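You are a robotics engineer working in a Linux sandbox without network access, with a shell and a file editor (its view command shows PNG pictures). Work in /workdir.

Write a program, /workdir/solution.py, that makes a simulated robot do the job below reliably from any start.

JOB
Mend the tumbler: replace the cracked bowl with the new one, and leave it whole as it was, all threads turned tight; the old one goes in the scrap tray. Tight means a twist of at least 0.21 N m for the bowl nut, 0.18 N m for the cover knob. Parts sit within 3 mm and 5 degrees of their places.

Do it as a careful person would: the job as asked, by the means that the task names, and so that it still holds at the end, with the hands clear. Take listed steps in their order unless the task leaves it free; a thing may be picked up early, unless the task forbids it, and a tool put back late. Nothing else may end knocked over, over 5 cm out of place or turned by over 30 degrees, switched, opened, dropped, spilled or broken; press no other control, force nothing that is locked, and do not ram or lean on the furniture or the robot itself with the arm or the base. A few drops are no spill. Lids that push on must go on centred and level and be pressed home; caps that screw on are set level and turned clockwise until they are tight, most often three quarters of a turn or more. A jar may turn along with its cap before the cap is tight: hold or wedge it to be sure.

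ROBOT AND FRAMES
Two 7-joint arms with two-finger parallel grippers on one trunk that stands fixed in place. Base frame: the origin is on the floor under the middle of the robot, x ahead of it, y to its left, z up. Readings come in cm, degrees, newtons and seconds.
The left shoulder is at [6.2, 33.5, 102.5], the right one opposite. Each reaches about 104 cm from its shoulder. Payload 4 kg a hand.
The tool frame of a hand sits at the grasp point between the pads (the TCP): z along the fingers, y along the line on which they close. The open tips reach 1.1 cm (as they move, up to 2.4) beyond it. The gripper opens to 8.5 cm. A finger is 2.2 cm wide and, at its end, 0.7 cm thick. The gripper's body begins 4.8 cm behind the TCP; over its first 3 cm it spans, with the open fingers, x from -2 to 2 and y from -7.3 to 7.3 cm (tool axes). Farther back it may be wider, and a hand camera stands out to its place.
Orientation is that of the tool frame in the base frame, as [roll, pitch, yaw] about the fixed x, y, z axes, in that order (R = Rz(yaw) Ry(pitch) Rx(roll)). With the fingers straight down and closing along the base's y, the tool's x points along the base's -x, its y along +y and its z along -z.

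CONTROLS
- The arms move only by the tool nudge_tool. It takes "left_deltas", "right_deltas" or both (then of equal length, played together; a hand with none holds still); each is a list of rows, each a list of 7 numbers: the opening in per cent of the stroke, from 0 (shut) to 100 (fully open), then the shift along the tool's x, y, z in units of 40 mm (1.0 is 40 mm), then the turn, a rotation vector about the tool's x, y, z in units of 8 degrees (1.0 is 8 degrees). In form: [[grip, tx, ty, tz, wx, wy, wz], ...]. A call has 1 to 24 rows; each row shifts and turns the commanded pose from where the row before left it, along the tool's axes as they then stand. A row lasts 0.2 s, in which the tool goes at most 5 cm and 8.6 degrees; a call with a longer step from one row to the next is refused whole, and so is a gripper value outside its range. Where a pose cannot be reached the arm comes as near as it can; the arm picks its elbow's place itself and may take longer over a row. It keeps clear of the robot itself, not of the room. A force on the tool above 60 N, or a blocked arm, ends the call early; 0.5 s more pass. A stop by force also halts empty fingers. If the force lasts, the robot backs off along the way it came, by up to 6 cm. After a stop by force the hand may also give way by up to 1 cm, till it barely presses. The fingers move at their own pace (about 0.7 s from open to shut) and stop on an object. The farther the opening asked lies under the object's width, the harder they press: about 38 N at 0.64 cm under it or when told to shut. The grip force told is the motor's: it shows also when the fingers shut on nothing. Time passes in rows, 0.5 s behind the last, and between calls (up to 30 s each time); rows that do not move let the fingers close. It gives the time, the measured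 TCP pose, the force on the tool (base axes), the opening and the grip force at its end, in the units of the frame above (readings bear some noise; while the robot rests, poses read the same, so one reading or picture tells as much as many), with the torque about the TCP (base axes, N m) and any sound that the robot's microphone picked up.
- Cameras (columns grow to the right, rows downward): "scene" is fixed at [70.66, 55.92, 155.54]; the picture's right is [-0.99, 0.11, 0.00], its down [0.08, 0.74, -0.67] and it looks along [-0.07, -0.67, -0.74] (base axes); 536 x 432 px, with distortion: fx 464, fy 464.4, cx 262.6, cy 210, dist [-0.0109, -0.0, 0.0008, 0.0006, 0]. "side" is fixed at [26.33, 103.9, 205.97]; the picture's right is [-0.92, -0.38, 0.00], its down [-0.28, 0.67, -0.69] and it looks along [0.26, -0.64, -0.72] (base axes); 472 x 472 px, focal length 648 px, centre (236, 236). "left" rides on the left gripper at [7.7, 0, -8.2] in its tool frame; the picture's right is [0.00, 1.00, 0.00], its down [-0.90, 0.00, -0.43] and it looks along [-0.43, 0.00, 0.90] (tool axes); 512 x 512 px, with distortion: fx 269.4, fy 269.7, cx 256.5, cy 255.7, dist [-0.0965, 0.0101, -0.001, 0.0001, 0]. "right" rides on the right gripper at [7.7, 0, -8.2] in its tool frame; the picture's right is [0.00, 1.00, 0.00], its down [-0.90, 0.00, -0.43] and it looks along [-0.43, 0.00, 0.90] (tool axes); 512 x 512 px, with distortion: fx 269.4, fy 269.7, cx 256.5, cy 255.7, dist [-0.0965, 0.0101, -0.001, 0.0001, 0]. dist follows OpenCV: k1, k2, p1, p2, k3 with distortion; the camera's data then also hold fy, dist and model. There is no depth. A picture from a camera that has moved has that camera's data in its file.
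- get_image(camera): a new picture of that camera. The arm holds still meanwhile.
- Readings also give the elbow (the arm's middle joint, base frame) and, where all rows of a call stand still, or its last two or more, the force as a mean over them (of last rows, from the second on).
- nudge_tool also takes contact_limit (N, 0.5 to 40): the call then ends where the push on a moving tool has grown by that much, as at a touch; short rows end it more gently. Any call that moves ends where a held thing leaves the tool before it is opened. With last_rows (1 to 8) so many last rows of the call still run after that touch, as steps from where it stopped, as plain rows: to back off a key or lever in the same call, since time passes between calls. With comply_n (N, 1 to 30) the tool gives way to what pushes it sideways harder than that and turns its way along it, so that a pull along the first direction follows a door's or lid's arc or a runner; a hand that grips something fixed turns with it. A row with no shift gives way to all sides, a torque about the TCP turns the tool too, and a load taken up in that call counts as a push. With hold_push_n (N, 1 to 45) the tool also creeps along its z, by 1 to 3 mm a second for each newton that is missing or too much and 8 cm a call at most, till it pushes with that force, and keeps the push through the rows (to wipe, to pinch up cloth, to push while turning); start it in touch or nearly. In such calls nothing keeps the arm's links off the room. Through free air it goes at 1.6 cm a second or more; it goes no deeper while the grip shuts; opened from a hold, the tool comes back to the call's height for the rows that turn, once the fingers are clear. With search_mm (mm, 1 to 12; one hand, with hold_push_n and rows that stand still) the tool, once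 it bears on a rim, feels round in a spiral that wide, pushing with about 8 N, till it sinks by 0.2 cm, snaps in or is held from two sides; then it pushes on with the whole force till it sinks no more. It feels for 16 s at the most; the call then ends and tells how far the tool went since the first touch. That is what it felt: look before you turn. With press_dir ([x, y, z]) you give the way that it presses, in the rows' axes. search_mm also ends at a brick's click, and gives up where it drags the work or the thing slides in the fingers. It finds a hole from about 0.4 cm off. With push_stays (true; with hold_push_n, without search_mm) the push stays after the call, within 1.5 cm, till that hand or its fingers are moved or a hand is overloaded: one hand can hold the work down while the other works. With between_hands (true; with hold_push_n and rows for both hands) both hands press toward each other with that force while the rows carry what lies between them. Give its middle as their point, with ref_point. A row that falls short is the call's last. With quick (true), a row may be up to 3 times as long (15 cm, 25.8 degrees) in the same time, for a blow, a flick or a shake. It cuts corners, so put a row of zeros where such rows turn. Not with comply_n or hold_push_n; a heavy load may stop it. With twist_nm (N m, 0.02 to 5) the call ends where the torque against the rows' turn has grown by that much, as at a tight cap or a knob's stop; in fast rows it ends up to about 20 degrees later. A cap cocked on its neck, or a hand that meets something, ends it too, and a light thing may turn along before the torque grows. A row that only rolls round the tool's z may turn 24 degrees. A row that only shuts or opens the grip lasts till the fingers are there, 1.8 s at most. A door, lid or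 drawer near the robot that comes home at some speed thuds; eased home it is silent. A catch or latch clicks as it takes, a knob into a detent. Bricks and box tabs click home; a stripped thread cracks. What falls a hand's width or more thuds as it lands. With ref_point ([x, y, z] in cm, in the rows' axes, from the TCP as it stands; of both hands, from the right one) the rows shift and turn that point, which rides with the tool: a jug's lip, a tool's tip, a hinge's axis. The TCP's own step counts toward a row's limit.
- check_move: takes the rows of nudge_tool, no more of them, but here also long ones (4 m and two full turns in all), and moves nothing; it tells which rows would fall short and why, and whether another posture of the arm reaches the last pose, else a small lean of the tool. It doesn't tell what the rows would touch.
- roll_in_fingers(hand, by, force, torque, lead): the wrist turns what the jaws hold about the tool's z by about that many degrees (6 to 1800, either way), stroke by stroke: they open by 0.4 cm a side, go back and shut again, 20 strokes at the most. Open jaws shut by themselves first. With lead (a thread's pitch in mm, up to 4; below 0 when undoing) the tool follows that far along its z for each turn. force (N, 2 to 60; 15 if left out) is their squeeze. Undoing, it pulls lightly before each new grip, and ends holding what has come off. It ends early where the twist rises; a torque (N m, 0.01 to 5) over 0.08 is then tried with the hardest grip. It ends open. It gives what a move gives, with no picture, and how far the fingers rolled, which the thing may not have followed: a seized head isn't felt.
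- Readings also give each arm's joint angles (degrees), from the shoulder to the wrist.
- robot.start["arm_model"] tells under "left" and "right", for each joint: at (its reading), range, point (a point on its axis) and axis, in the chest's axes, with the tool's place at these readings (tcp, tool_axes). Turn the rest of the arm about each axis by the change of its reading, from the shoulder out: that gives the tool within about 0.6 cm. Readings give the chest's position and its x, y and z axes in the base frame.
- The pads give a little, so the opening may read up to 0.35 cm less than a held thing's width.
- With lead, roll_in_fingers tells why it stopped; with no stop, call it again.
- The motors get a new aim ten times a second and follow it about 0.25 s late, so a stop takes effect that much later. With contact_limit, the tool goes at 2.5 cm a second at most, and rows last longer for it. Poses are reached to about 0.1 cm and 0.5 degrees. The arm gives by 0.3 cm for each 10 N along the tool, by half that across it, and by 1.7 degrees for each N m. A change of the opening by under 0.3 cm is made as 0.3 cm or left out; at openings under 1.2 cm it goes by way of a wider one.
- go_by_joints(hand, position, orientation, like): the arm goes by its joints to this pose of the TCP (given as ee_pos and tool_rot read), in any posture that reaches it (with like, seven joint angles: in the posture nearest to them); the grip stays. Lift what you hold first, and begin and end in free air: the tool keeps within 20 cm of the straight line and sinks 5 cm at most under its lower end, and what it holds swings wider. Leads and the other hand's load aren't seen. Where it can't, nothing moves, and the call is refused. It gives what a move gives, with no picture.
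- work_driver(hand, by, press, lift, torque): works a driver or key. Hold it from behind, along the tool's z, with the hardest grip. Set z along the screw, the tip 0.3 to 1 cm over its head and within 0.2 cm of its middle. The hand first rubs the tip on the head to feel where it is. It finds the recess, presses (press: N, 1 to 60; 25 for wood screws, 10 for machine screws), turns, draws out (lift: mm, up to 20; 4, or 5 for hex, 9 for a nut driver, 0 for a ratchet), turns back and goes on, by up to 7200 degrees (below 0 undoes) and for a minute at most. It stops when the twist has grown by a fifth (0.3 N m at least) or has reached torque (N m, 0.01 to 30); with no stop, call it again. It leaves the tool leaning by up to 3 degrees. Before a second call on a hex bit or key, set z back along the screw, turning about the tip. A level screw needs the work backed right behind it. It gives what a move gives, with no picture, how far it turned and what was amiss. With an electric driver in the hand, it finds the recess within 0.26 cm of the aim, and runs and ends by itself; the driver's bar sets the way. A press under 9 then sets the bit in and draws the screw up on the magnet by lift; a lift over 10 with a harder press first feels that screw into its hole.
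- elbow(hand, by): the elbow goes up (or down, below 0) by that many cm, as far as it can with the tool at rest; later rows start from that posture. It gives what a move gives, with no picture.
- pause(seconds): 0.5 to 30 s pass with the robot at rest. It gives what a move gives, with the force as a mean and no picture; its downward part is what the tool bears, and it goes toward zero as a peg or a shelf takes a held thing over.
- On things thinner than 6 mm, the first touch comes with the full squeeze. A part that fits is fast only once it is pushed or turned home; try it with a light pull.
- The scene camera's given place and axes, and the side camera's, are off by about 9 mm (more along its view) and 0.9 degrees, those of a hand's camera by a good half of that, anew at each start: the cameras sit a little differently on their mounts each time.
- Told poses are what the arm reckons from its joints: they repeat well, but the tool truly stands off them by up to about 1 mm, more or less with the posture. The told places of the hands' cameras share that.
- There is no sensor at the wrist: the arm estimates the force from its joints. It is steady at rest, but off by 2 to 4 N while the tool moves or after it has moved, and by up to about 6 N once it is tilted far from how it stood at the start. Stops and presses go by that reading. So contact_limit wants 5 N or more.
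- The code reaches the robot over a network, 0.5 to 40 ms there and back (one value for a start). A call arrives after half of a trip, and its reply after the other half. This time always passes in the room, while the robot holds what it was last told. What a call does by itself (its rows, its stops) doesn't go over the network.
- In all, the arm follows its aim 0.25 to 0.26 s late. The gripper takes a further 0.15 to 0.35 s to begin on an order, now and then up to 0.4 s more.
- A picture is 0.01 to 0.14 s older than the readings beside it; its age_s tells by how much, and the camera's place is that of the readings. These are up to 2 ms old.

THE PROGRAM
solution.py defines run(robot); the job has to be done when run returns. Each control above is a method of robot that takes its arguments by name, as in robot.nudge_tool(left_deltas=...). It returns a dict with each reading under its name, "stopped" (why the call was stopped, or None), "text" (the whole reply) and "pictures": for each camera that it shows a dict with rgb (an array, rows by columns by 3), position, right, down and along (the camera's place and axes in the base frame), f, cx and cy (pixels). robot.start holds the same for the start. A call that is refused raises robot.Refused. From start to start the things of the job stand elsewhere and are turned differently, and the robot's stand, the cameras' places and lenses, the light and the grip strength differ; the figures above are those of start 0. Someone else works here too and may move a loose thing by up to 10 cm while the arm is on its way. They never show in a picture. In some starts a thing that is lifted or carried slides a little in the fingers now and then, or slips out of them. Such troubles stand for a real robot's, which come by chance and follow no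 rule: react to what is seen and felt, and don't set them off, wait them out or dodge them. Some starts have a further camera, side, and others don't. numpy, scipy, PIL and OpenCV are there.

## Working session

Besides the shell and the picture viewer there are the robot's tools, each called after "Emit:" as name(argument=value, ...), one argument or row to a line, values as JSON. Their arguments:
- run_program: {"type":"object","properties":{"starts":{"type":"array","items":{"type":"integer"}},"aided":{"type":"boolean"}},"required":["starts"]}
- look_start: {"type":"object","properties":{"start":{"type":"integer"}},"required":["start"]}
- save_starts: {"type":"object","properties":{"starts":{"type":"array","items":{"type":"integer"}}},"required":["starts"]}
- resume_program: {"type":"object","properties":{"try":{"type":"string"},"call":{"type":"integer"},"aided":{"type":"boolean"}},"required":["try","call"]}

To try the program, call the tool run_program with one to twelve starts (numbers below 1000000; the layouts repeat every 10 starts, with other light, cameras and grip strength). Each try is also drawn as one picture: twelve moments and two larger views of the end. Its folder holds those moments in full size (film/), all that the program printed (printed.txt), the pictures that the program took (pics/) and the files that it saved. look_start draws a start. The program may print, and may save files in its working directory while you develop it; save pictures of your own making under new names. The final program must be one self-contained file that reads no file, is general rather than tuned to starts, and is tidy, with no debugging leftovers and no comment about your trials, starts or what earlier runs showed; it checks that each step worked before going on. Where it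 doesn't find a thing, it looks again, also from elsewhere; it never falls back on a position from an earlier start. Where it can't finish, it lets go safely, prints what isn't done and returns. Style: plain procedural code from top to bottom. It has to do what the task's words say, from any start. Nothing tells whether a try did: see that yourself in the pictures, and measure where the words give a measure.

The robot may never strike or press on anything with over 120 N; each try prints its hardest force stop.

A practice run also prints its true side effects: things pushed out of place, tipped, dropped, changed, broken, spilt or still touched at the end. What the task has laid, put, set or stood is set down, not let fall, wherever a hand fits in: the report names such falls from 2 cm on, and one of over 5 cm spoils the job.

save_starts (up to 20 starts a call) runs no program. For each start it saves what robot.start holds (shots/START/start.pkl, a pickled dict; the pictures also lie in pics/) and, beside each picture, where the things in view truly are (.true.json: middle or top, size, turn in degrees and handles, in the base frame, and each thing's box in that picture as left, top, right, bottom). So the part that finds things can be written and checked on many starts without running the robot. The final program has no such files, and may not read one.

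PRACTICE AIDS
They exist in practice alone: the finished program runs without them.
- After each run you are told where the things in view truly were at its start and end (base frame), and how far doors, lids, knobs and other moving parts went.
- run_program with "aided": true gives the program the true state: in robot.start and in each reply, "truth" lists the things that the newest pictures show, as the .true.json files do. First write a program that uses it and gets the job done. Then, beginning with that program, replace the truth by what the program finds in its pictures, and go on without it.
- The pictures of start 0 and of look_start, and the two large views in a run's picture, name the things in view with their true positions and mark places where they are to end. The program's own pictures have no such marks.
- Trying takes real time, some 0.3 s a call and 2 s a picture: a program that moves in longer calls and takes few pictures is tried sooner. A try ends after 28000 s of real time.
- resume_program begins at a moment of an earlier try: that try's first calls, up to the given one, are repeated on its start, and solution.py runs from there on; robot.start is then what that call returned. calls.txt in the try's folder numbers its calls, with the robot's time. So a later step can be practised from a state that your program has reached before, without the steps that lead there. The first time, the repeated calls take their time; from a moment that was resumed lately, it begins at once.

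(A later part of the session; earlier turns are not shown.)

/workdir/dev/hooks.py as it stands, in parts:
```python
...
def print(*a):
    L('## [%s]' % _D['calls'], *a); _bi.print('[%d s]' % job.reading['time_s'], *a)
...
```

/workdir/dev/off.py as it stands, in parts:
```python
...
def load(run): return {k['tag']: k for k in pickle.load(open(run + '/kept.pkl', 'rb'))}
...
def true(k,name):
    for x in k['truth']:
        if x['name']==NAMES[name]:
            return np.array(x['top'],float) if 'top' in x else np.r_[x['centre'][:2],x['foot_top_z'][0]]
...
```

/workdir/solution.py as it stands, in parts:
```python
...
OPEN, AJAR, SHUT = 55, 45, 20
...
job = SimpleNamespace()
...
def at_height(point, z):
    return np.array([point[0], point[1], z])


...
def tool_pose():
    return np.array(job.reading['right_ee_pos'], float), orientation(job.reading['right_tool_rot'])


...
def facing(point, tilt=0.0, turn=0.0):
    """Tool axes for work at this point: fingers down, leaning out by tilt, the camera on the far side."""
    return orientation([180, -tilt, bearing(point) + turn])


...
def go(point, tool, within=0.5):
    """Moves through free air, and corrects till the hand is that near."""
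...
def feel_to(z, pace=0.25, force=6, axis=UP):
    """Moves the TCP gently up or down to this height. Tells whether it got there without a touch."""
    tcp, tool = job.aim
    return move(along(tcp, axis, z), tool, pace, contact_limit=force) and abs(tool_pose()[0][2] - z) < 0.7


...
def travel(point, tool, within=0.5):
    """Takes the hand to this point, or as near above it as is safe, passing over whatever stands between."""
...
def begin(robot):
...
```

```bash
cd /workdir && cat dev/p1_head.py dev/p2_vision.py
```

```text
"""Mend the tumbler with the right hand: strip it, swap the bowl, and build it up again.

Lengths are in cm and angles in degrees. The place of a part is the middle of its underside.
"""
from itertools import chain
from types import SimpleNamespace

import cv2
import numpy as np
from scipy.optimize import least_squares
from scipy.spatial.transform import Rotation

UP = np.array([0.0, 0.0, 1.0])

# The arm: its wrist must stay between ARM_FOLDED and ARM_SPAN from the shoulder.
SHOULDER = np.array([6.2, -33.5, 102.5])
ARM_FOLDED, ARM_SPAN = 27.5, 72.5
HAND_LENGTH = 31.0
FINGERTIP = 2.3
OPEN, AJAR, SHUT = 55, 45, 20
EXACTLY = 0.13
# Balls that enclose the open hand, its camera and the camera's sight of the fingertips:
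# x, y, z in the tool frame, and radius.
FINGER_BALLS = np.array([[0, 2.7, 1.2, 1.1], [0, 3.1, -0.7, 1.2], [0, 4.2, -2.7, 1.5], [0, 4.7, -5, 1.8],
                         [0, 5.3, -7.4, 1.8], [0, 2, -4, 2.1]])
HAND_BALLS = np.vstack([FINGER_BALLS, FINGER_BALLS * [1, -1, 1, 1],
                        [[0, 0, -7, 2.6], [0, 0, -10.5, 4.2], [0, 0, -14.5, 4.5], [0, 0, -19, 5.5], [0, 0, -27, 5.5],
                         [-4, 0, -10, 2.5], [6, 2.5, -14, 3], [6, -2.5, -14, 3], [8.5, 0, -8.5, 2.8],
                         [3.8, 0, -4.2, 1.3], [1.9, 0, -1.6, 1.2]]])
# The tilts of the hand that takes a part to tip it over, that lays it down tipped, and that reaches into a bowl.
TIP_FROM, TIP_TO, BOWL_TILT = -12, 65, 18

# Where the right hand stands to see the whole bench and where it rests (point, tilt, joint angles),
# and where the left one waits and watches the tray (point, orientation).
SURVEY = np.array([42.0, -27.0, 124.0]), 40, [10, -20, 0, 99, 0, 60, 0]
REST = np.array([60.0, -27.0, 112.0]), 20, [7, 20, 0, 80, 0, 60, 0]
WATCH = np.array([38.0, 36.0, 114.0]), [180, 32, 145]

# The bench and the tumbler. Heights other than the table's own count from the table.
TABLE_HEIGHT = 74.0
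BOARD_TOP = 0.9
TRAY_SIDE, TRAY_FLOOR, TRAY_TOP = 21.0, 0.4, 2.6
BASE_RADIUS, ROD_TOP = 7.0, 20.6
CARD_BEHIND = 19.0
THREAD_LENGTH = 0.48
THREAD_PITCH = 0.075
STROKE = 300.0

# rings: circles to look for (radius, height on the camera's side, height on the far side);
# seat: height of its place on the tumbler; grip: height of the pads on it; tilt: lean of the
# hand that takes it; headroom: how high it is carried over the rod; twist: the least twist at
# which it is tight, in N m.
BOWL = dict(rings=[(7.8, 7.0, 7.0), (7.1, 7.0, 7.0), (1.55, 5.65, 5.65), (0.45, 5.65, 5.65)],
            height=7.0, seat=9.5, grip=4.5, tilt=25, headroom=2.2)
SMALL = dict(grip=1.15, tilt=0, headroom=1.1)
PARTS = {
    'base': dict(rings=[(5.6, 9.5, 9.5)], seat=0.0, colour='grey'),
    'old bowl': dict(BOWL, colour='grey'),
    'new bowl': dict(BOWL, colour='blue'),
    'rim of a bowl': dict(rings=BOWL['rings'][:2]),
    'washer': dict(SMALL, rings=[(1.48, 0.9, 0.9), (0.52, 0.9, 0.9)], height=0.9, seat=15.1, colour='grey'),
    'nut': dict(SMALL, rings=[(1.47, 1.38, 1.38), (0.45, 1.38, 1.38)], height=1.4, seat=16.0, colour='brass',
                twist=0.21),
    'hub of the nut': dict(rings=[(0.45, 1.38, 1.38)]),
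    'cover': dict(rings=[(7.8, 0.85, 0.85), (0.33, 3.6, 3.6)], height=3.6, seat=15.9, grip=3.7, tilt=8,
                  headroom=1.1, colour='grey'),
    'knob': dict(SMALL, rings=[(1.48, 0.4, 1.6), (1.48, 1.6, 1.6)], lobes=0.114, height=1.75, seat=19.5,
                 colour='grey', twist=0.18),
}
ASSEMBLY = ['new bowl', 'washer', 'nut', 'cover', 'knob']

# A pose is a place, the lean of the part's axis towards x and y, and the turn of its lobes.
# These say how far a fit may take each of the six from its guess.
AT_KNOWN_HEIGHT = np.array([5, 5, 0.002, 0.0002, 0.0002, 1])
AT_ANY_HEIGHT = np.array([5, 5, 2, 0.0002, 0.0002, 1])
AT_ANY_LEAN = np.array([5, 5, 2, 0.3, 0.3, 1])

# The part of the bench that is mapped.
CELL = 0.2
BENCH = np.stack(np.meshgrid(np.arange(38, 104, CELL), np.arange(-92, 46, CELL), indexing='ij'), -1)

job = SimpleNamespace()


class Setback(Exception):
    """A step went wrong and has to be begun again."""


def radius(name):
    return PARTS[name]['rings'][0][0]


def is_small(name):
    return radius(name) < 2


def whereabouts():
    """The places of all the parts whose places are known."""
    return {**{name: job.axis + PARTS[name]['seat'] * UP for name in job.stack[1:]}, **job.places}


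def bowl_round(place):
    """The name of the bowl that this place lies in, or None."""
    return next((name for name, bowl in whereabouts().items()
                 if 'bowl' in name and 2 < apart(place, bowl) < 6 and abs(place[2] - bowl[2] - 1) < 2.5), None)


def at_height(point, z):
    return np.array([point[0], point[1], z])


def apart(a, b):
    """Level distance between points."""
    return np.linalg.norm(a[..., :2] - b[..., :2], axis=-1)


# ---------------------------------------------------------------- pictures

def view_of(picture):
    return dict(rgb=cv2.GaussianBlur(picture['rgb'].astype(np.float32), (0, 0), 0.7),
                at=np.array(picture['position'], float),
                axes=np.column_stack([picture['right'], picture['down'], picture['along']]),
                focal=np.array([picture['f'], picture.get('fy', picture['f'])]),
                centre=np.array([picture['cx'], picture['cy']]),
                dist=picture.get('dist', np.zeros(5)))


def mounted(view, mount):
    """The view of the right hand's camera, if that sits on the hand as mount says."""
    tcp, tool, _ = view['hand']
    return dict(view, at=tcp + tool @ mount[:3], axes=tool @ Rotation.from_rotvec(mount[3:]).as_matrix())


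def look(camera='right'):
    view = view_of(job.robot.get_image(camera=camera)['pictures'][camera])
    if camera == 'right':
        view = mounted(dict(view, hand=(*tool_pose(), job.reading['right_width'])), job.mount)
    return view


def project(view, points):
    local = (points - view['at']) @ view['axes']
    depth = np.maximum(local[..., 2], 1e-3)
    x, y = local[..., 0] / depth, local[..., 1] / depth
    k1, k2, p1, p2, k3 = view['dist']
    r2 = np.minimum(x * x + y * y, 4.0)
    gain = 1 + r2 * (k1 + r2 * (k2 + r2 * k3))
    bent = np.stack([x * gain + 2 * p1 * x * y + p2 * (r2 + 2 * x * x),
                     y * gain + p1 * (r2 + 2 * y * y) + 2 * p2 * x * y], -1)
    return bent * view['focal'] + view['centre']


def sample(view, pixels):
    """Colours at a table of pixel positions."""
    return cv2.remap(view['rgb'], pixels.astype(np.float32), None, cv2.INTER_LINEAR,
                     borderMode=cv2.BORDER_REPLICATE)


def in_sight(view, points):
    """Which points lie inside the picture and are not hidden by the camera's own gripper."""
    pixels = project(view, points)
    seen = np.all((pixels > 3) & (pixels < np.array(view['rgb'].shape[1::-1]) - 4), -1)
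    if 'hand' in view:
        tcp, tool, width = view['hand']
        eye = (view['at'] - tcp) @ tool
        rays = (points - view['at']) @ tool
        for x, end in ((2.0, -2.0), (1.1, 2.4), (0.0, 2.4), (-1.1, 2.4), (-2.0, -2.0)):
            share = (x - eye[0]) / np.minimum(rays[..., 0], -1e-6)
            out = np.abs(eye[1] + share * rays[..., 1]) - width / 2
            z = eye[2] + share * rays[..., 2]
            finger = (z < end) & (out > -0.1) & (out < 1.2 + 0.9 * (2.4 - z))
            seen &= (share > 1) | ~(finger | (z < -3.2))
    return seen


def colour_map(view, z):
    """Masks by colour of the bench as it would look from above if all of it stood at height z."""
    points = np.dstack([BENCH, np.full(BENCH.shape[:2], z)])
    seen = in_sight(view, points)
    smooth = cv2.GaussianBlur(sample(view, project(view, points)), (0, 0), 0.7)
    red, green, blue = np.moveaxis(np.log(smooth + 12), -1, 0)
    warmth, greenness = red - blue, green - (red + blue) / 2
    muted = np.abs(warmth - 0.03) < 0.3
    masks = dict(green=muted & (greenness > 0.07), grey=muted & (greenness <= 0.07), blue=warmth < -0.45,
                 red=(red - green > 0.55) & (green - blue < 0.35), brass=(warmth > 0.33) & (red - green < 0.4))
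    return dict({colour: mask & seen for colour, mask in masks.items()},
                warmth=warmth, greenness=greenness, picture=smooth, seen=seen)


def mean_within(values, region, weights=1.0):
    """For each point of the bench, the mean of the values in this region round it."""
    return cv2.filter2D(values.astype(np.float32), -1, (weights * region / region.sum()).astype(np.float32),
                        borderType=cv2.BORDER_CONSTANT)


def circles(view, name, lowest, highest):
    """Places between two heights where the picture has circles of the part's size and colour, best first.

    On the map of the lowest height, a part that stands higher only looks larger.
    """
    rim, eye = PARTS[name]['rings'][0][2], view['at']
    plane = lowest + rim
    colours = colour_map(view, plane)
    down, across = np.gradient(colours['picture'], axis=(0, 1))
    edges = np.sum((down + 1j * across) ** 2, -1) / (np.sum(down ** 2 + across ** 2, -1) + 20) * colours['seen']
    step = CELL / max(radius(name), 3) * 1.3
    scales = np.exp(np.arange(0, max(np.log((eye[2] - plane) / max(eye[2] - highest - rim, 9)), 0) + step / 2, step))
    scores = []
    for scale in scales:
        steps = CELL / scale * np.arange(-int(scale * radius(name) / CELL) - 3, int(scale * radius(name) / CELL) + 4)
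        spokes = steps[:, None] + 1j * steps
        rings = np.any([np.abs(np.abs(spokes) - size) < 0.14 for size, _, far in PARTS[name]['rings'] if far == rim], 0)
        radial = np.exp(2j * np.angle(spokes))
        roundness = mean_within(edges.real, rings, radial.real) + mean_within(edges.imag, rings, radial.imag)
        scores.append(roundness * mean_within(colours[PARTS[name]['colour']], np.abs(spokes) < radius(name)))
    score, scale = np.max(scores, 0), scales[np.argmax(scores, 0)]
    found = []
    while len(found) < 6 and score.max() > 0.12:
        cell = np.unravel_index(np.argmax(score), score.shape)
        found.append(eye + (at_height(BENCH[cell], plane) - eye) / scale[cell] - rim * UP)
        score[apart(BENCH, BENCH[cell]) < 2] = 0
    return found


def bars(view, name):
    """Poses of a small part that may lie on its side: short bars of its colour with green all round."""
    colours = colour_map(view, job.table + 2)
    own = colours[PARTS[name]['colour']]
    steps = CELL * np.arange(-16, 17)
    out = np.hypot(steps[:, None], steps)
    surround = (out > 2.3) & (out < 3.2)
    score = mean_within(own, out < 1.6) - 2 * mean_within(own, surround)
    score *= mean_within(colours['green'], surround) > 0.55
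    while score.max() > 0.24:
        cell = np.unravel_index(np.argmax(score), score.shape)
        points = BENCH[own & (apart(BENCH, BENCH[cell]) < 2.1)]
        across = np.linalg.eigh(np.cov(points.T))[1][:, 0]
        yield np.r_[points.mean(0), job.table + BOARD_TOP * (job.board[cell] > -1.5), np.pi / 2 * across, 0]
        score[apart(BENCH, BENCH[cell]) < 3] = 0


def distance_inside(mask):
    return CELL * cv2.distanceTransform(mask.astype(np.uint8), cv2.DIST_L2, 5)


def find_board(colours):
    """For each point of the bench, how far it lies inside the parts board: the greenest large field."""
    plain = colours['green'] & (colours['warmth'] < np.median(colours['warmth'][colours['green']]) + 0.12)
    count, labels = cv2.connectedComponents((distance_inside(plain) > 1.5).astype(np.uint8))
    fields = [labels == label for label in range(1, count) if 150 < CELL ** 2 * np.sum(labels == label) < 900]
    board = np.zeros(plain.shape, np.uint8)
    if fields:
        field = max(fields, key=lambda mask: colours['greenness'][mask].mean())
        middle, sides, turn = cv2.minAreaRect(cv2.findNonZero(field.astype(np.uint8)))
        corners = cv2.boxPoints((middle, tuple(side + 2 * 2.5 / CELL for side in sides), turn))
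        cv2.fillConvexPoly(board, np.round(corners).astype(np.int32), 1)
    return distance_inside(board) - distance_inside(1 - board)


def find_tray(view):
    """The middle of the red tray's floor, or None. What hides a part of the tray counts neither way."""
    masks = colour_map(view, job.table + TRAY_TOP - 0.5)
    steps = CELL * np.arange(-75, 76)
    x, y = np.meshgrid(steps, steps, indexing='ij')
    best, place = 0.2, None
    for turn in np.radians(np.arange(0, 90, 6)):
        out = np.maximum(np.abs(x * np.cos(turn) + y * np.sin(turn)), np.abs(y * np.cos(turn) - x * np.sin(turn)))
        score = mean_within(1.0 * masks['red'] - masks['green'], out < TRAY_SIDE / 2)
        if score.max() > best:
            best = score.max()
            place = at_height(BENCH[np.unravel_index(np.argmax(score), score.shape)], job.table + TRAY_FLOOR)
    return place


# ---------------------------------------------------------------- fitting a part's circles to a picture

def upright(place):
    return np.r_[place, 0.0, 0.0, 0.0]


def axes_of(pose):
    return Rotation.from_rotvec([-pose[4], pose[3], 0]).as_matrix()


def lean_of(pose):
    return np.degrees(np.hypot(*pose[3:5]))


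def ring_points(view, name, pose):
    """Points round each circle of the part as this view shows it."""
    frame = axes_of(pose)
    eye = (view['at'] - pose[:3]) @ frame
    rings = []
    for size, near, far in PARTS[name]['rings']:
        angle = np.linspace(0, 2 * np.pi, int(45 * np.sqrt(size)), endpoint=False)
        spokes = np.column_stack([np.cos(angle), np.sin(angle)])
        length = size + PARTS[name].get('lobes', 0) * np.cos(6 * angle - pose[5])
        height = far + (near - far) * np.clip((spokes @ eye[:2] - size) * 2 + 0.5, 0, 1)
        rings.append(pose[:3] + np.column_stack([spokes * length[:, None], height]) @ frame.T)
    return rings


def outline(view, name, pose):
    """The points of the part's circles, their outward directions in the picture, and which are in sight."""
    rings = ring_points(view, name, pose)
    along = np.vstack([project(view, np.roll(ring, -1, 0)) - project(view, np.roll(ring, 1, 0)) for ring in rings])
    normals = np.column_stack([-along[:, 1], along[:, 0]]) / (np.linalg.norm(along, axis=1)[:, None] + 1e-9)
    points = np.vstack(rings)
    return points, normals, in_sight(view, points)


def contrast(view, pixels, step):
    return np.linalg.norm(sample(view, pixels + step) - sample(view, pixels - step), axis=-1)


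def edge_likeness(view, pixels, normals):
    """Near 1 where the picture has an edge that lies across the normal."""
    across, along = contrast(view, pixels, normals), contrast(view, pixels, normals[:, ::-1] * [1, -1])
    return (across - along) / (across + along + 5)


def support(view, name, pose):
    """How much of the part's outline the picture bears out, from 0 to 1."""
    points, normals, seen = outline(view, name, pose)
    likeness = edge_likeness(view, project(view, points)[None], normals)[0]
    return np.sum(seen & (likeness > 0.3)) / max(seen.sum(), 0.4 * len(seen))


def scan(view, name, pose, span):
    """The pose, shifted by up to span each way, whose outline best meets the edges in the picture."""
    step = 1.2 * np.linalg.norm(view['at'] - pose[:3]) / view['focal'][0]
    steps = np.linspace(-span, span, 2 * min(int(span / step), 25) + 3)
    shifts = np.stack(np.meshgrid(steps, steps, [0.0]), -1).reshape(-1, 3)
    best, found = -np.inf, pose
    for phase in np.arange(6) * np.pi / 3 if 'lobes' in PARTS[name] else [0.0]:
        points, normals, seen = outline(view, name, np.r_[pose[:5], phase])
        score = edge_likeness(view, project(view, points + shifts[:, None]), normals) @ seen
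        if score.max() > best:
            best, found = score.max(), np.r_[pose[:3] + shifts[np.argmax(score)], pose[3:5], phase]
    return found


def nearest_edges(view, name, pose, reach):
    """The strongest edge within reach pixels of each outline point: its pixel, normal and weight."""
    points, normals, seen = outline(view, name, pose)
    steps = np.arange(-reach - 0.5, reach + 0.6, 0.5)
    pixels = project(view, points)
    slope = contrast(view, pixels[:, None] + steps[:, None] * normals[:, None], 0.7 * normals[:, None])
    peak = np.argmax(slope[:, 1:-1], 1) + 1
    before, top, after = (slope[np.arange(len(peak)), peak + k] for k in (-1, 0, 1))
    offset = steps[peak] + 0.25 * np.clip((before - after) / np.minimum(before - 2 * top + after, -1e-6), -1, 1)
    edges = pixels + offset[:, None] * normals
    crisp = (top >= np.maximum(before, after)) & (edge_likeness(view, edges[None], normals)[0] > 0.25)
    return edges, normals, (seen & crisp) * top / (top + 8)


def misfit(view, name, pose, edges, bloom=0.0):
    pixels, normals, weights = edges
    points = np.vstack(ring_points(view, name, pose))
    return weights * (np.sum((project(view, points) - pixels) * normals, 1) + bloom)


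def fit(views, name, guesses, leeway, reaches=(3, 1.5)):
    """The one pose that best suits the edges in all the views, given a guess for each view."""
    first = pose = guesses[0]
    for reach in reaches:
        edges = [nearest_edges(view, name, guess, reach) for view, guess in zip(views, guesses)]
        pose = least_squares(
            lambda p: np.concatenate([misfit(v, name, p, e) for v, e in zip(views, edges)]
                                     + [0.3 * (p - first) / leeway]),
            pose, loss='cauchy', f_scale=reach / 4, x_scale=np.minimum(leeway, 1), max_nfev=25).x
        guesses = [pose] * len(views)
    return pose


def match(view, name, guess, span, leeway=AT_KNOWN_HEIGHT, least=0.55):
    """The pose of the part if the view shows it within span of this pose, else None."""
    pose = fit([view], name, [scan(view, name, guess, span)], leeway)
    return pose if support(view, name, pose) > least else None


def leanings(view, name, pose):
    """For a large part, the poses that the view suggests if it may lean far from this one, whichever way."""
    for lean in () if is_small(name) else ([0, 0], [0.45, 0], [-0.45, 0], [0, 0.45], [0, -0.45]):
        guess = np.r_[pose[:3], pose[3:5] + lean, 0]
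        guess[:3] += PARTS[name]['rings'][0][2] * (axes_of(pose) - axes_of(guess))[:, 2]
        yield fit([view], name, [guess], AT_ANY_LEAN, reaches=(30, 20, 10, 5, 3, 1.5))


def mistaken(view, name, pose):
    """Whether what was taken for this part is something else.

    That may be a picture on the instruction card, a bowl for the cover, or another part's middle for a small part.
    """
    if pose[0] > job.axis[0] + CARD_BEHIND:
        return True
    ray = pose[:3] + PARTS[name]['rings'][0][2] * UP - view['at']
    for part, place in whereabouts().items():
        middle = place + PARTS[part]['rings'][-1][2] * UP
        aside = np.linalg.norm(np.cross(middle - view['at'], ray / np.linalg.norm(ray)))
        if part != name and is_small(name) and aside < 1.5:
            return True
        if name == 'cover' and part == 'old bowl' and aside < 4:
            return match(view, part, upright(place), 1.0, AT_ANY_HEIGHT, least=0.69) is not None
    return False


def best_of(views, name, poses, least):
    """Of these poses, the first that the views bear out clearly, or else the best that they bear out enough."""
    found = None
    for pose in poses:
        borne = 0 if pose is None else min(support(view, name, pose) for view in views)
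        if borne > least:
            least, found = borne, pose
        if borne > 0.9:
            break
    return found


def freedom(name):
    return AT_ANY_HEIGHT if is_small(name) else AT_ANY_LEAN


def sight(view, name, expected, lowest, highest):
    """The pose of the part: where it is expected, or else anywhere in the view between these heights."""
    def poses():
        guesses = [upright(place) for place in circles(view, name, lowest, highest)]
        for guess in guesses:
            yield match(view, name, guess, 0.5, AT_ANY_HEIGHT, least=0.68)
        for guess in guesses[:4] if lowest < highest else []:
            yield from leanings(view, name, guess)

    def credible(pose):
        return pose is not None and lowest - 2 < pose[2] < highest + 2 and not mistaken(view, name, pose)

    near = match(view, name, upright(expected), 1.5 if is_small(name) else 0.7, AT_ANY_HEIGHT)
    borne = support(view, name, near) if credible(near) else 0
    better = None if borne > 0.8 else best_of([view], name, filter(credible, poses()), least=max(0.68, borne + 0.1))
    return next(filter(credible, chain([better, near], bars(view, name) if is_small(name) else [])), None)


def shows_hole(view, pose):
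    """Whether the knob, seen from above, has its dark hole uppermost."""
    spokes = np.array([[np.cos(angle), np.sin(angle), 0] for angle in np.arange(12) * np.pi / 6])
    top = pose[:3] + 1.8 * UP
    middle, rim = (np.median(sample(view, project(view, top + size * spokes)[None])) for size in (0.12, 0.5))
    return middle < 0.6 * rim


def shows_hub(views, pose):
    """Whether the nut has its underside uppermost, where a hub stands proud of the rim."""
    return fit(views, 'hub of the nut', [pose] * len(views), AT_ANY_HEIGHT)[2] > pose[2] + 0.08


def triangulate(above, aslant, name, seen):
    """The pose of a part that was seen from above, with its height and lean from a second view, or None."""
    def confirmed(first):
        second = match(aslant, name, first, 1.0)
        return None if second is None else fit([above, aslant], name, [first, second], freedom(name))

    return best_of([above, aslant], name, map(confirmed, chain([seen], leanings(above, name, seen))), least=0.5)


def calibrate(views, place):
    """Where the camera truly sits on the hand, and where the cover is, from views of it all round."""
    told = np.r_[job.mount, place, 0.3]
    leeway = np.array([0.5, 0.5, 0.8, 0.009, 0.009, 0.009, 5, 5, 0.02, 0.3])
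    values = told
    for reach in (30, 12, 4, 2):
        edges = [nearest_edges(mounted(view, values[:6]), 'cover', upright(values[6:9]), reach) for view in views]
        values = least_squares(
            lambda p: np.concatenate([misfit(mounted(v, p[:6]), 'cover', upright(p[6:9]), e, bloom=p[9])
                                      for v, e in zip(views, edges)] + [0.3 * (p - told) / leeway]),
            values, loss='cauchy', f_scale=max(0.5, reach / 8), x_scale=np.minimum(leeway, 1), max_nfev=40).x
    return values[:6], values[6:9]
```

```bash
cd /workdir && python3 - <<'E'
import cv2, numpy as np
ims=[]
for n in (198,202,206,215,217,239):
    im=cv2.imread('runs/034_start961750/pics/%03d_right.png'%n)
    im=(255*(im/255.)**0.7).astype(np.uint8)
    cv2.putText(im,str(n),(5,20),0,0.7,(0,255,255),2); ims.append(im)
cv2.imwrite('v/a.png',np.vstack([np.hstack(ims[:3]),np.hstack(ims[3:])]))
E
```

```text
(no output)
```

View /workdir/v/a.png

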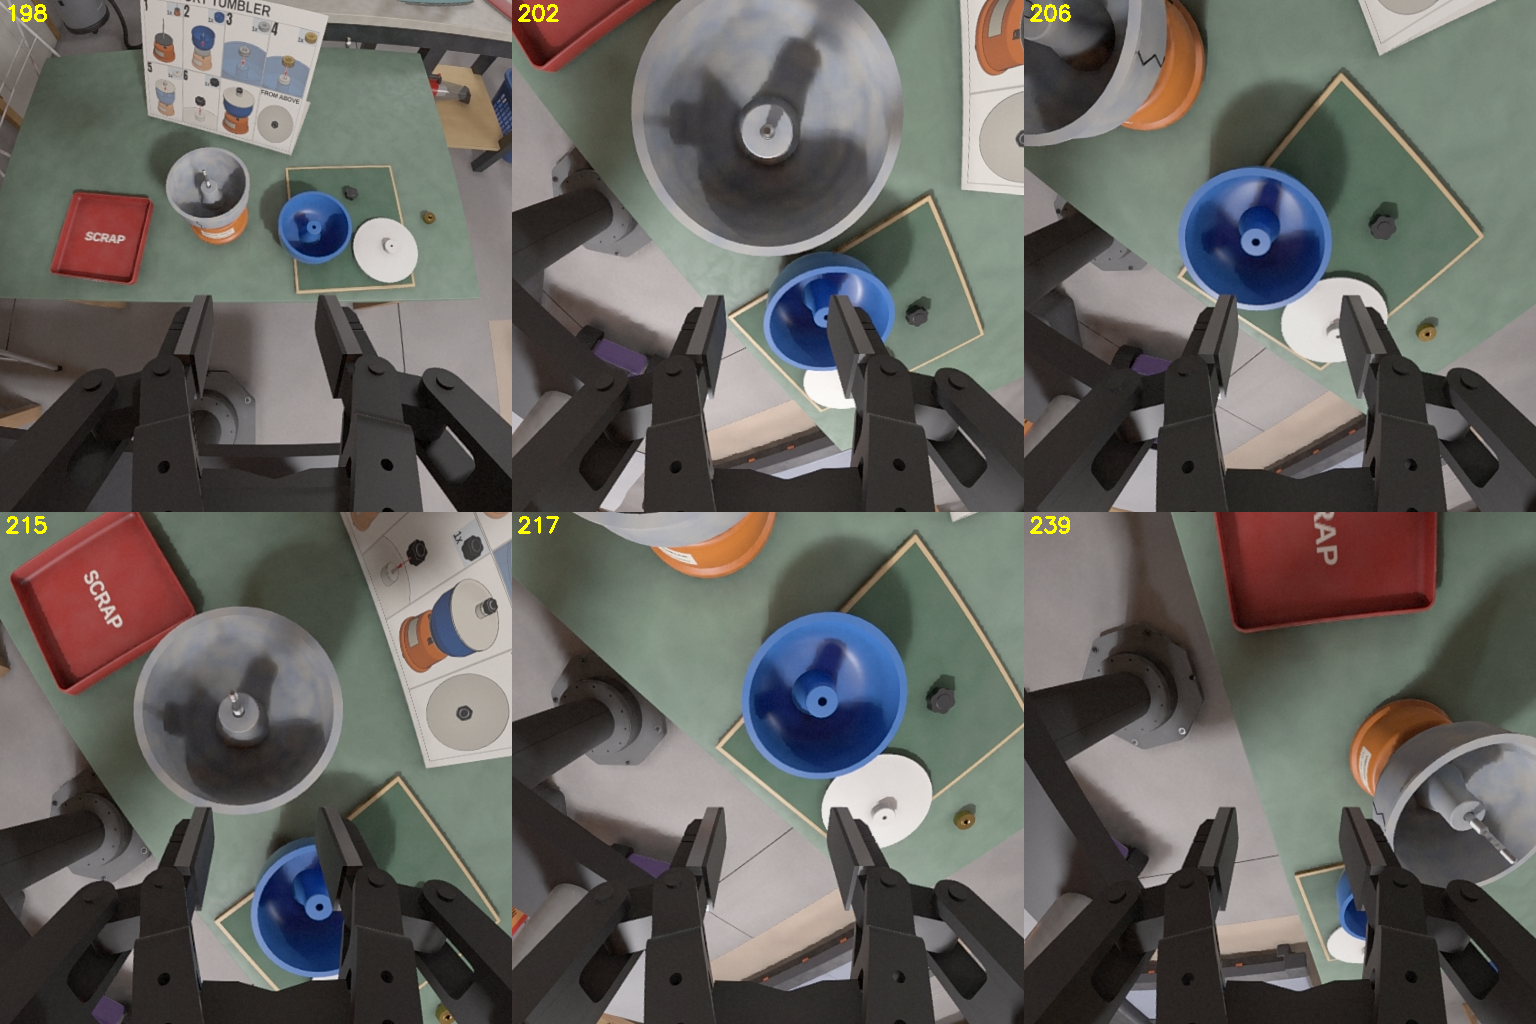

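```bash
cd /workdir && python3 - <<'E'
import cv2, numpy as np,glob
fs=sorted(glob.glob('runs/034_start961750/film/*.png'))
ims=[]
for f in (fs[6],fs[7],fs[8],fs[11]):
    im=cv2.imread(f); print(im.shape)
    h,w=im.shape[:2]
    c=im[int(h*.2):int(h*.7), int(w*.3):int(w*.8)]
    c=cv2.resize(c,None,fx=2.8,fy=2.8,interpolation=cv2.INTER_CUBIC)
    c=(255*(c/255.)**0.7).astype(np.uint8); ims.append(c)
cv2.imwrite('v/a.png',np.vstack([np.hstack(ims[:2]),np.hstack(ims[2:])]))
E
ls runs/034_start961750/pics | grep -v right | head; sed -n 108,150p runs/034_start961750/calls.txt | tr '\n' ';'
```

```text
(400, 640, 3)
(400, 640, 3)
(400, 640, 3)
(400, 640, 3)
000_left.json
000_left.png
000_scene.json
000_scene.png
000_side.json
000_side.png
108 254.8 s nudge_tool;109 260.4 s nudge_tool;110 261.5 s nudge_tool;111 266.9 s nudge_tool;112 268.0 s nudge_tool;113 273.4 s nudge_tool;114 274.5 s nudge_tool;115 279.9 s nudge_tool;116 281.0 s nudge_tool;117 286.6 s nudge_tool;118 287.7 s nudge_tool;119 293.1 s nudge_tool;120 294.2 s nudge_tool;121 299.5 s nudge_tool;122 300.6 s nudge_tool;123 306.0 s nudge_tool;124 307.1 s nudge_tool;125 312.5 s nudge_tool;126 313.2 s nudge_tool;127 314.3 s nudge_tool;128 319.9 s nudge_tool;129 320.8 s nudge_tool;130 321.9 s nudge_tool;131 327.5 s nudge_tool;132 328.2 s nudge_tool;133 329.5 s nudge_tool;134 335.0 s nudge_tool;135 335.9 s nudge_tool;136 336.8 s nudge_tool;137 339.3 s nudge_tool;138 342.2 s nudge_tool;139 343.9 s nudge_tool;140 347.1 s nudge_tool;141 351.0 s nudge_tool;142 353.3 s nudge_tool;143 354.4 s nudge_tool;144 355.7 s nudge_tool;145 359.4 s nudge_tool;146 362.1 s go_by_joints;147 362.1 s get_image;148 364.4 s go_by_joints;149 368.0 s nudge_tool;150 368.0 s get_image;
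```

View /workdir/v/a.png

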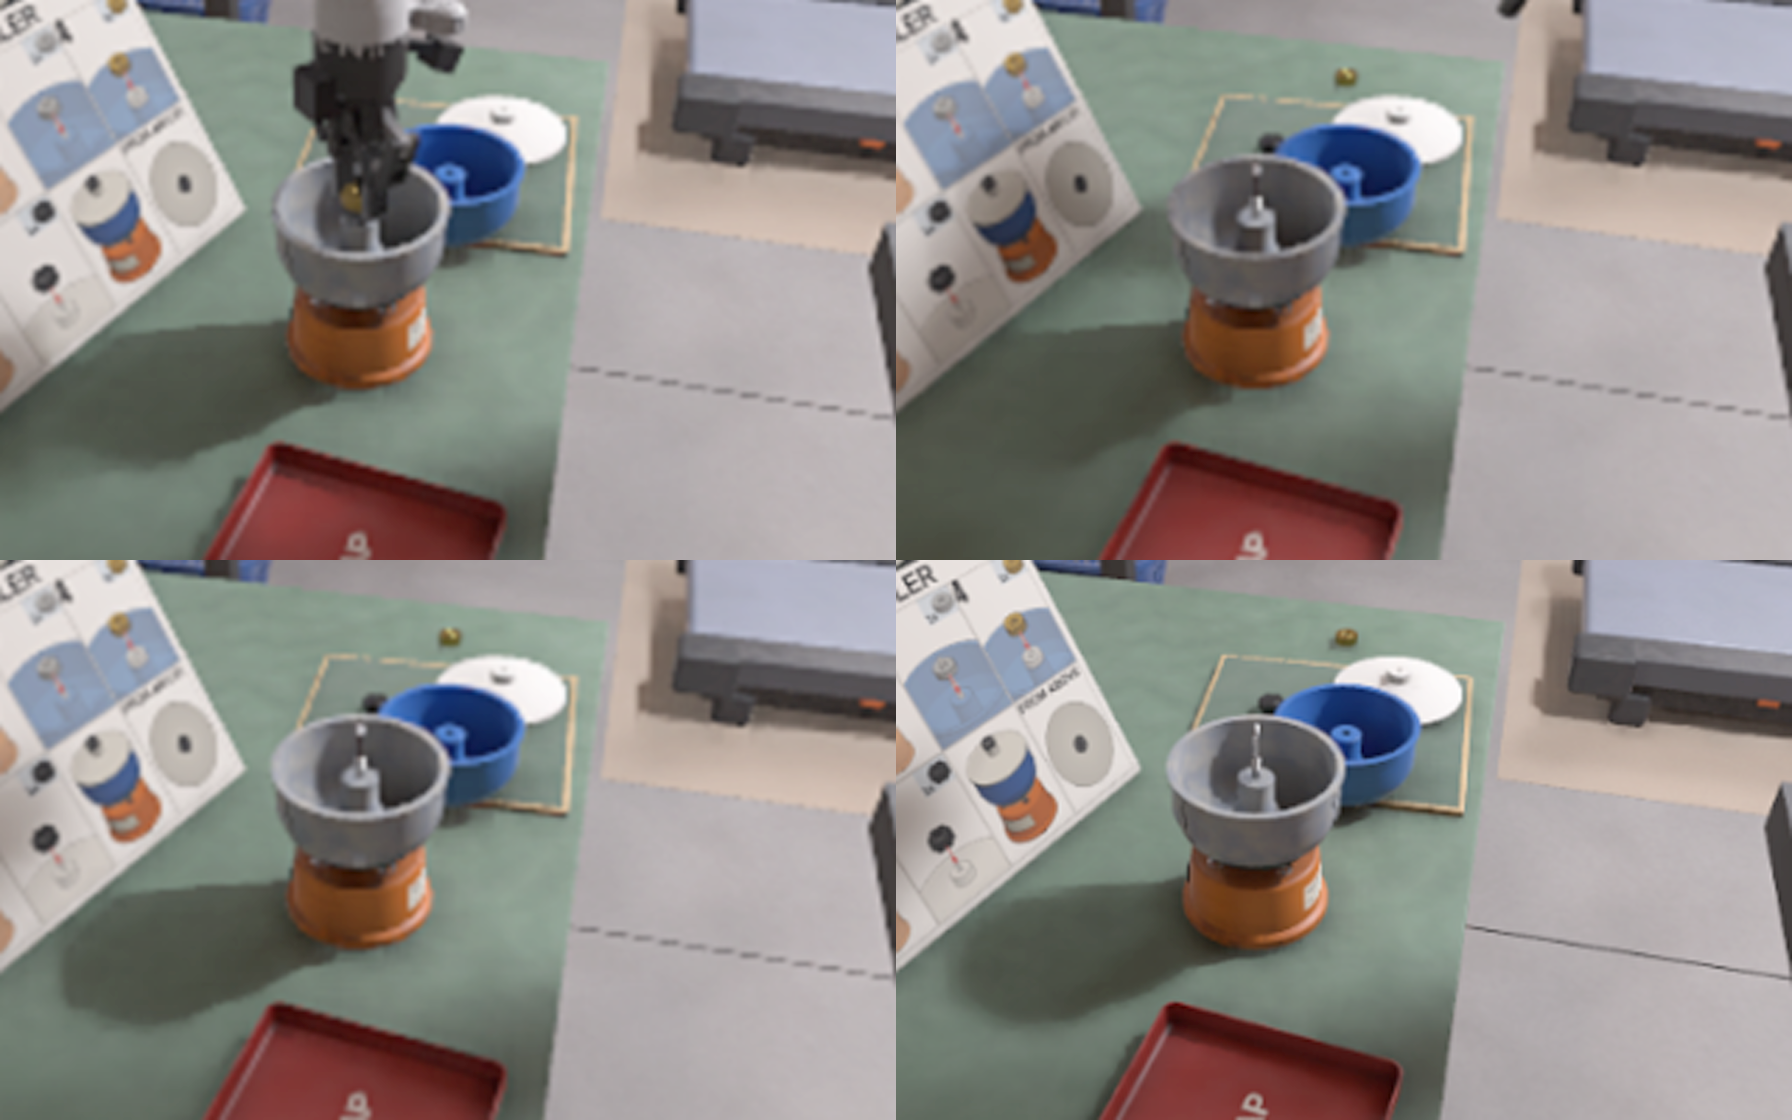

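```bash
cd /workdir && cp dev/clean_034.py solution.py && cat >> solution.py <<'E'


def run(robot):
    robot.start['pictures'].update(robot.get_image(camera='right')['pictures'])
    begin(robot)
    job.opening = OPEN
    job.axis = np.array([68.4, -13.6, 74.0])
    def snap(tag):
        r = robot.get_image(camera='right')
        print(tag, np.round(tool_pose()[0]), [(t.get('name'), t.get('middle', t.get('top'))) for t in r.get('truth', []) if 'wash' in str(t)], flush=True)
    for cam in ('scene', 'side', 'left'):
        r = robot.get_image(camera=cam)
        print(cam, [t for t in r.get('truth', []) if 'wash' in str(t)])
    for p, tilt, turn, z in (((76, -33), 0, 0, 84), ((74, -46), 10, -70, 86), ((52, -38), 0, -150, 86), ((52, -24), 0, 150, 86),
                             ((78, -52), 55, 45, 86), ((80, -62), 60, 60, 84), ((74, 8), 55, -50, 88), ((56, -56), 0, -130, 88)):
        try:
            pt = np.array([*p, z], float)
            tool = facing(pt, tilt, turn)
            travel(at_height(pt, 100), tool)
            feel_to(z, pace=0.5)
            snap('look')
            go(at_height(job.aim[0], 100), job.aim[1])
        except Exception as e:
            print('ERR', p, repr(e))
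            job.aim = tool_pose()
E
```

```text
(no output)
```

Emit:
resume_program(
  try="034_start961750",
  call=162,
  aided=true,
)

```text
start 961750: the program ran to its end; ended at 480 s after 44 calls; force stops 0; side effects: none; picture: runs/035_start961750/film.png
truly, at the start (base frame, cm): vibratory tumbler base middle [68.4, -13.6, 84.3], turned -85.0 degrees; new bowl middle [63.5, -35.1, 78.4], turned -175.0 degrees; tumbler cover middle [68.4, -13.6, 91.7], turned -85.0 degrees; cover knob middle [68.4, -13.6, 94.4], turned -85.0 degrees; cracked bowl middle [68.4, -13.6, 87.0], turned -85.0 degrees; scrap tray top [63.1, 14.2, 74.4], turned -96.0 degrees; scrap tray middle [63.1, 14.2, 75.3], turned -96.0 degrees
truly, at the end (base frame, cm): vibratory tumbler base middle [68.4, -13.6, 84.3], turned -85.0 degrees; new bowl middle [63.5, -35.1, 78.4], turned -175.0 degrees; tumbler cover middle [60.0, -53.0, 76.7], turned -122.0 degrees; bowl nut middle [68.4, -65.9, 74.7], turned -39.0 degrees; cover knob middle [74.1, -46.0, 75.8], turned -22.0 degrees; cracked bowl middle [68.4, -13.6, 87.0], turned -85.0 degrees; scrap tray top [63.1, 14.2, 74.4], turned -96.0 degrees; tumbler parts board middle [66.6, -44.8, 74.4], turned -87.0 degrees
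scene []
side []
left []
ERR (76, -33) Setback('the arm fell short of its aim')
look [ 74. -46.  86.] []
look [ 52. -38.  86.] []
look [ 52. -24.  86.] []
look [ 78. -52.  86.] [('spacer washer', None)]
look [ 80. -62.  84.] [('spacer washer', None)]
look [74.  8. 88.] []
look [ 56. -56.  88.] [('spacer washer', None)]
```

```bash
cd /workdir && cp dev/clean_034.py solution.py; ls runs | tail -3
```

```text
034_start960646
034_start961750
035_start961750
```

```bash
cd /workdir && ls runs/035_start961750/pics | tail -30; python3 - <<'E'
import cv2, numpy as np,glob,json
fs=sorted(glob.glob('runs/035_start961750/pics/*_right.png'))[-7:]
ims=[]
for f in fs:
    im=cv2.imread(f)
    im=(255*(im/255.)**0.7).astype(np.uint8)
    cv2.putText(im,f[-13:-10],(5,20),0,0.7,(0,255,255),2); ims.append(im[:360])
ims.append(ims[0]*0); ims.append(ims[0]*0)
cv2.imwrite('v/a.png',np.vstack([np.hstack(ims[:3]),np.hstack(ims[3:6]),np.hstack(ims[6:9])]))
for f in sorted(glob.glob('runs/035_start961750/pics/*.true.json'))[-5:]:
    print(f,[t for t in (lambda j: j if isinstance(j,list) else j.get('things',j))(json.load(open(f))) if 'wash' in str(t)])
E
```

```text
202_right.json
202_right.png
203_scene.json
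203_scene.png
204_side.json
204_side.png
205_left.json
205_left.png
213_right.json
213_right.png
219_right.json
219_right.png
225_right.json
225_right.png
232_right.json
232_right.png
237_right.json
237_right.png
243_right.json
243_right.png
247_right.json
247_right.png
```

View /workdir/v/a.png

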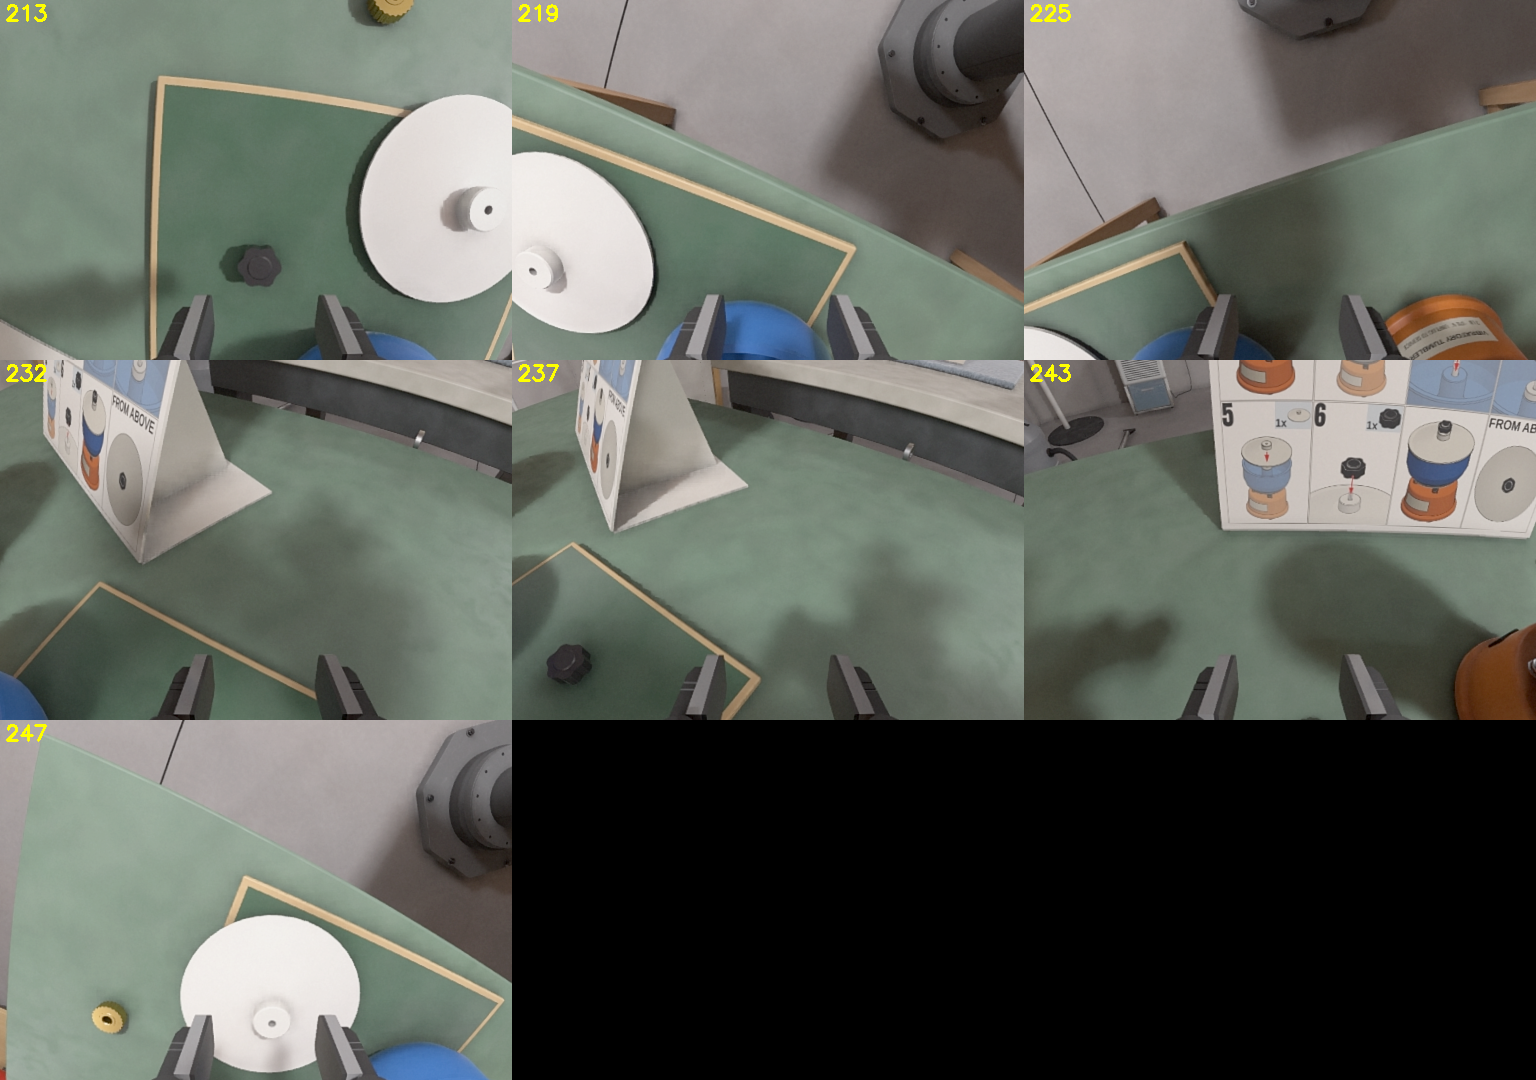

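```bash
cd /workdir && python3 - <<'E'
import cv2, numpy as np,glob,json
ims=[]
for n in (232,237,247):
    f='runs/035_start961750/pics/%03d_right.png'%n
    im=cv2.imread(f)
    im=(255*(im/255.)**0.6).astype(np.uint8)
    cv2.putText(im,f[-13:-10],(5,20),0,0.7,(0,255,255),2); ims.append(im)
    print(open(f[:-4]+'.json').read()[:600])
cv2.imwrite('v/a.png',np.hstack(ims))
E
ls runs/035_start961750 runs/035_start961750/pics | grep -i true
```

```text
{"position": [76.23, -53.07, 97.01], "right": [0.514, -0.8578, -0.0038], "down": [-0.75, -0.4473, -0.4873], "along": [0.4162, 0.2534, -0.8732], "f": 269.4, "cx": 256.5, "cy": 255.7, "fy": 269.7, "dist": [-0.0965, 0.0101, -0.001, 0.0001, 0], "model": "radial", "age_s": 0.051}
{"position": [77.63, -63.9, 94.84], "right": [0.6286, -0.7777, -0.0039], "down": [-0.642, -0.5161, -0.567], "along": [0.439, 0.359, -0.8237], "f": 269.4, "cx": 256.5, "cy": 255.7, "fy": 269.7, "dist": [-0.0965, 0.0101, -0.001, 0.0001, 0], "model": "radial", "age_s": 0.021}
{"position": [49.25, -59.27, 96.36], "right": [-0.4371, 0.8994, 0.0047], "down": [0.8154, 0.394, 0.4241], "along": [0.3796, 0.1893, -0.9056], "f": 269.4, "cx": 256.5, "cy": 255.7, "fy": 269.7, "dist": [-0.0965, 0.0101, -0.001, 0.0001, 0], "model": "radial", "age_s": 0.026}
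```

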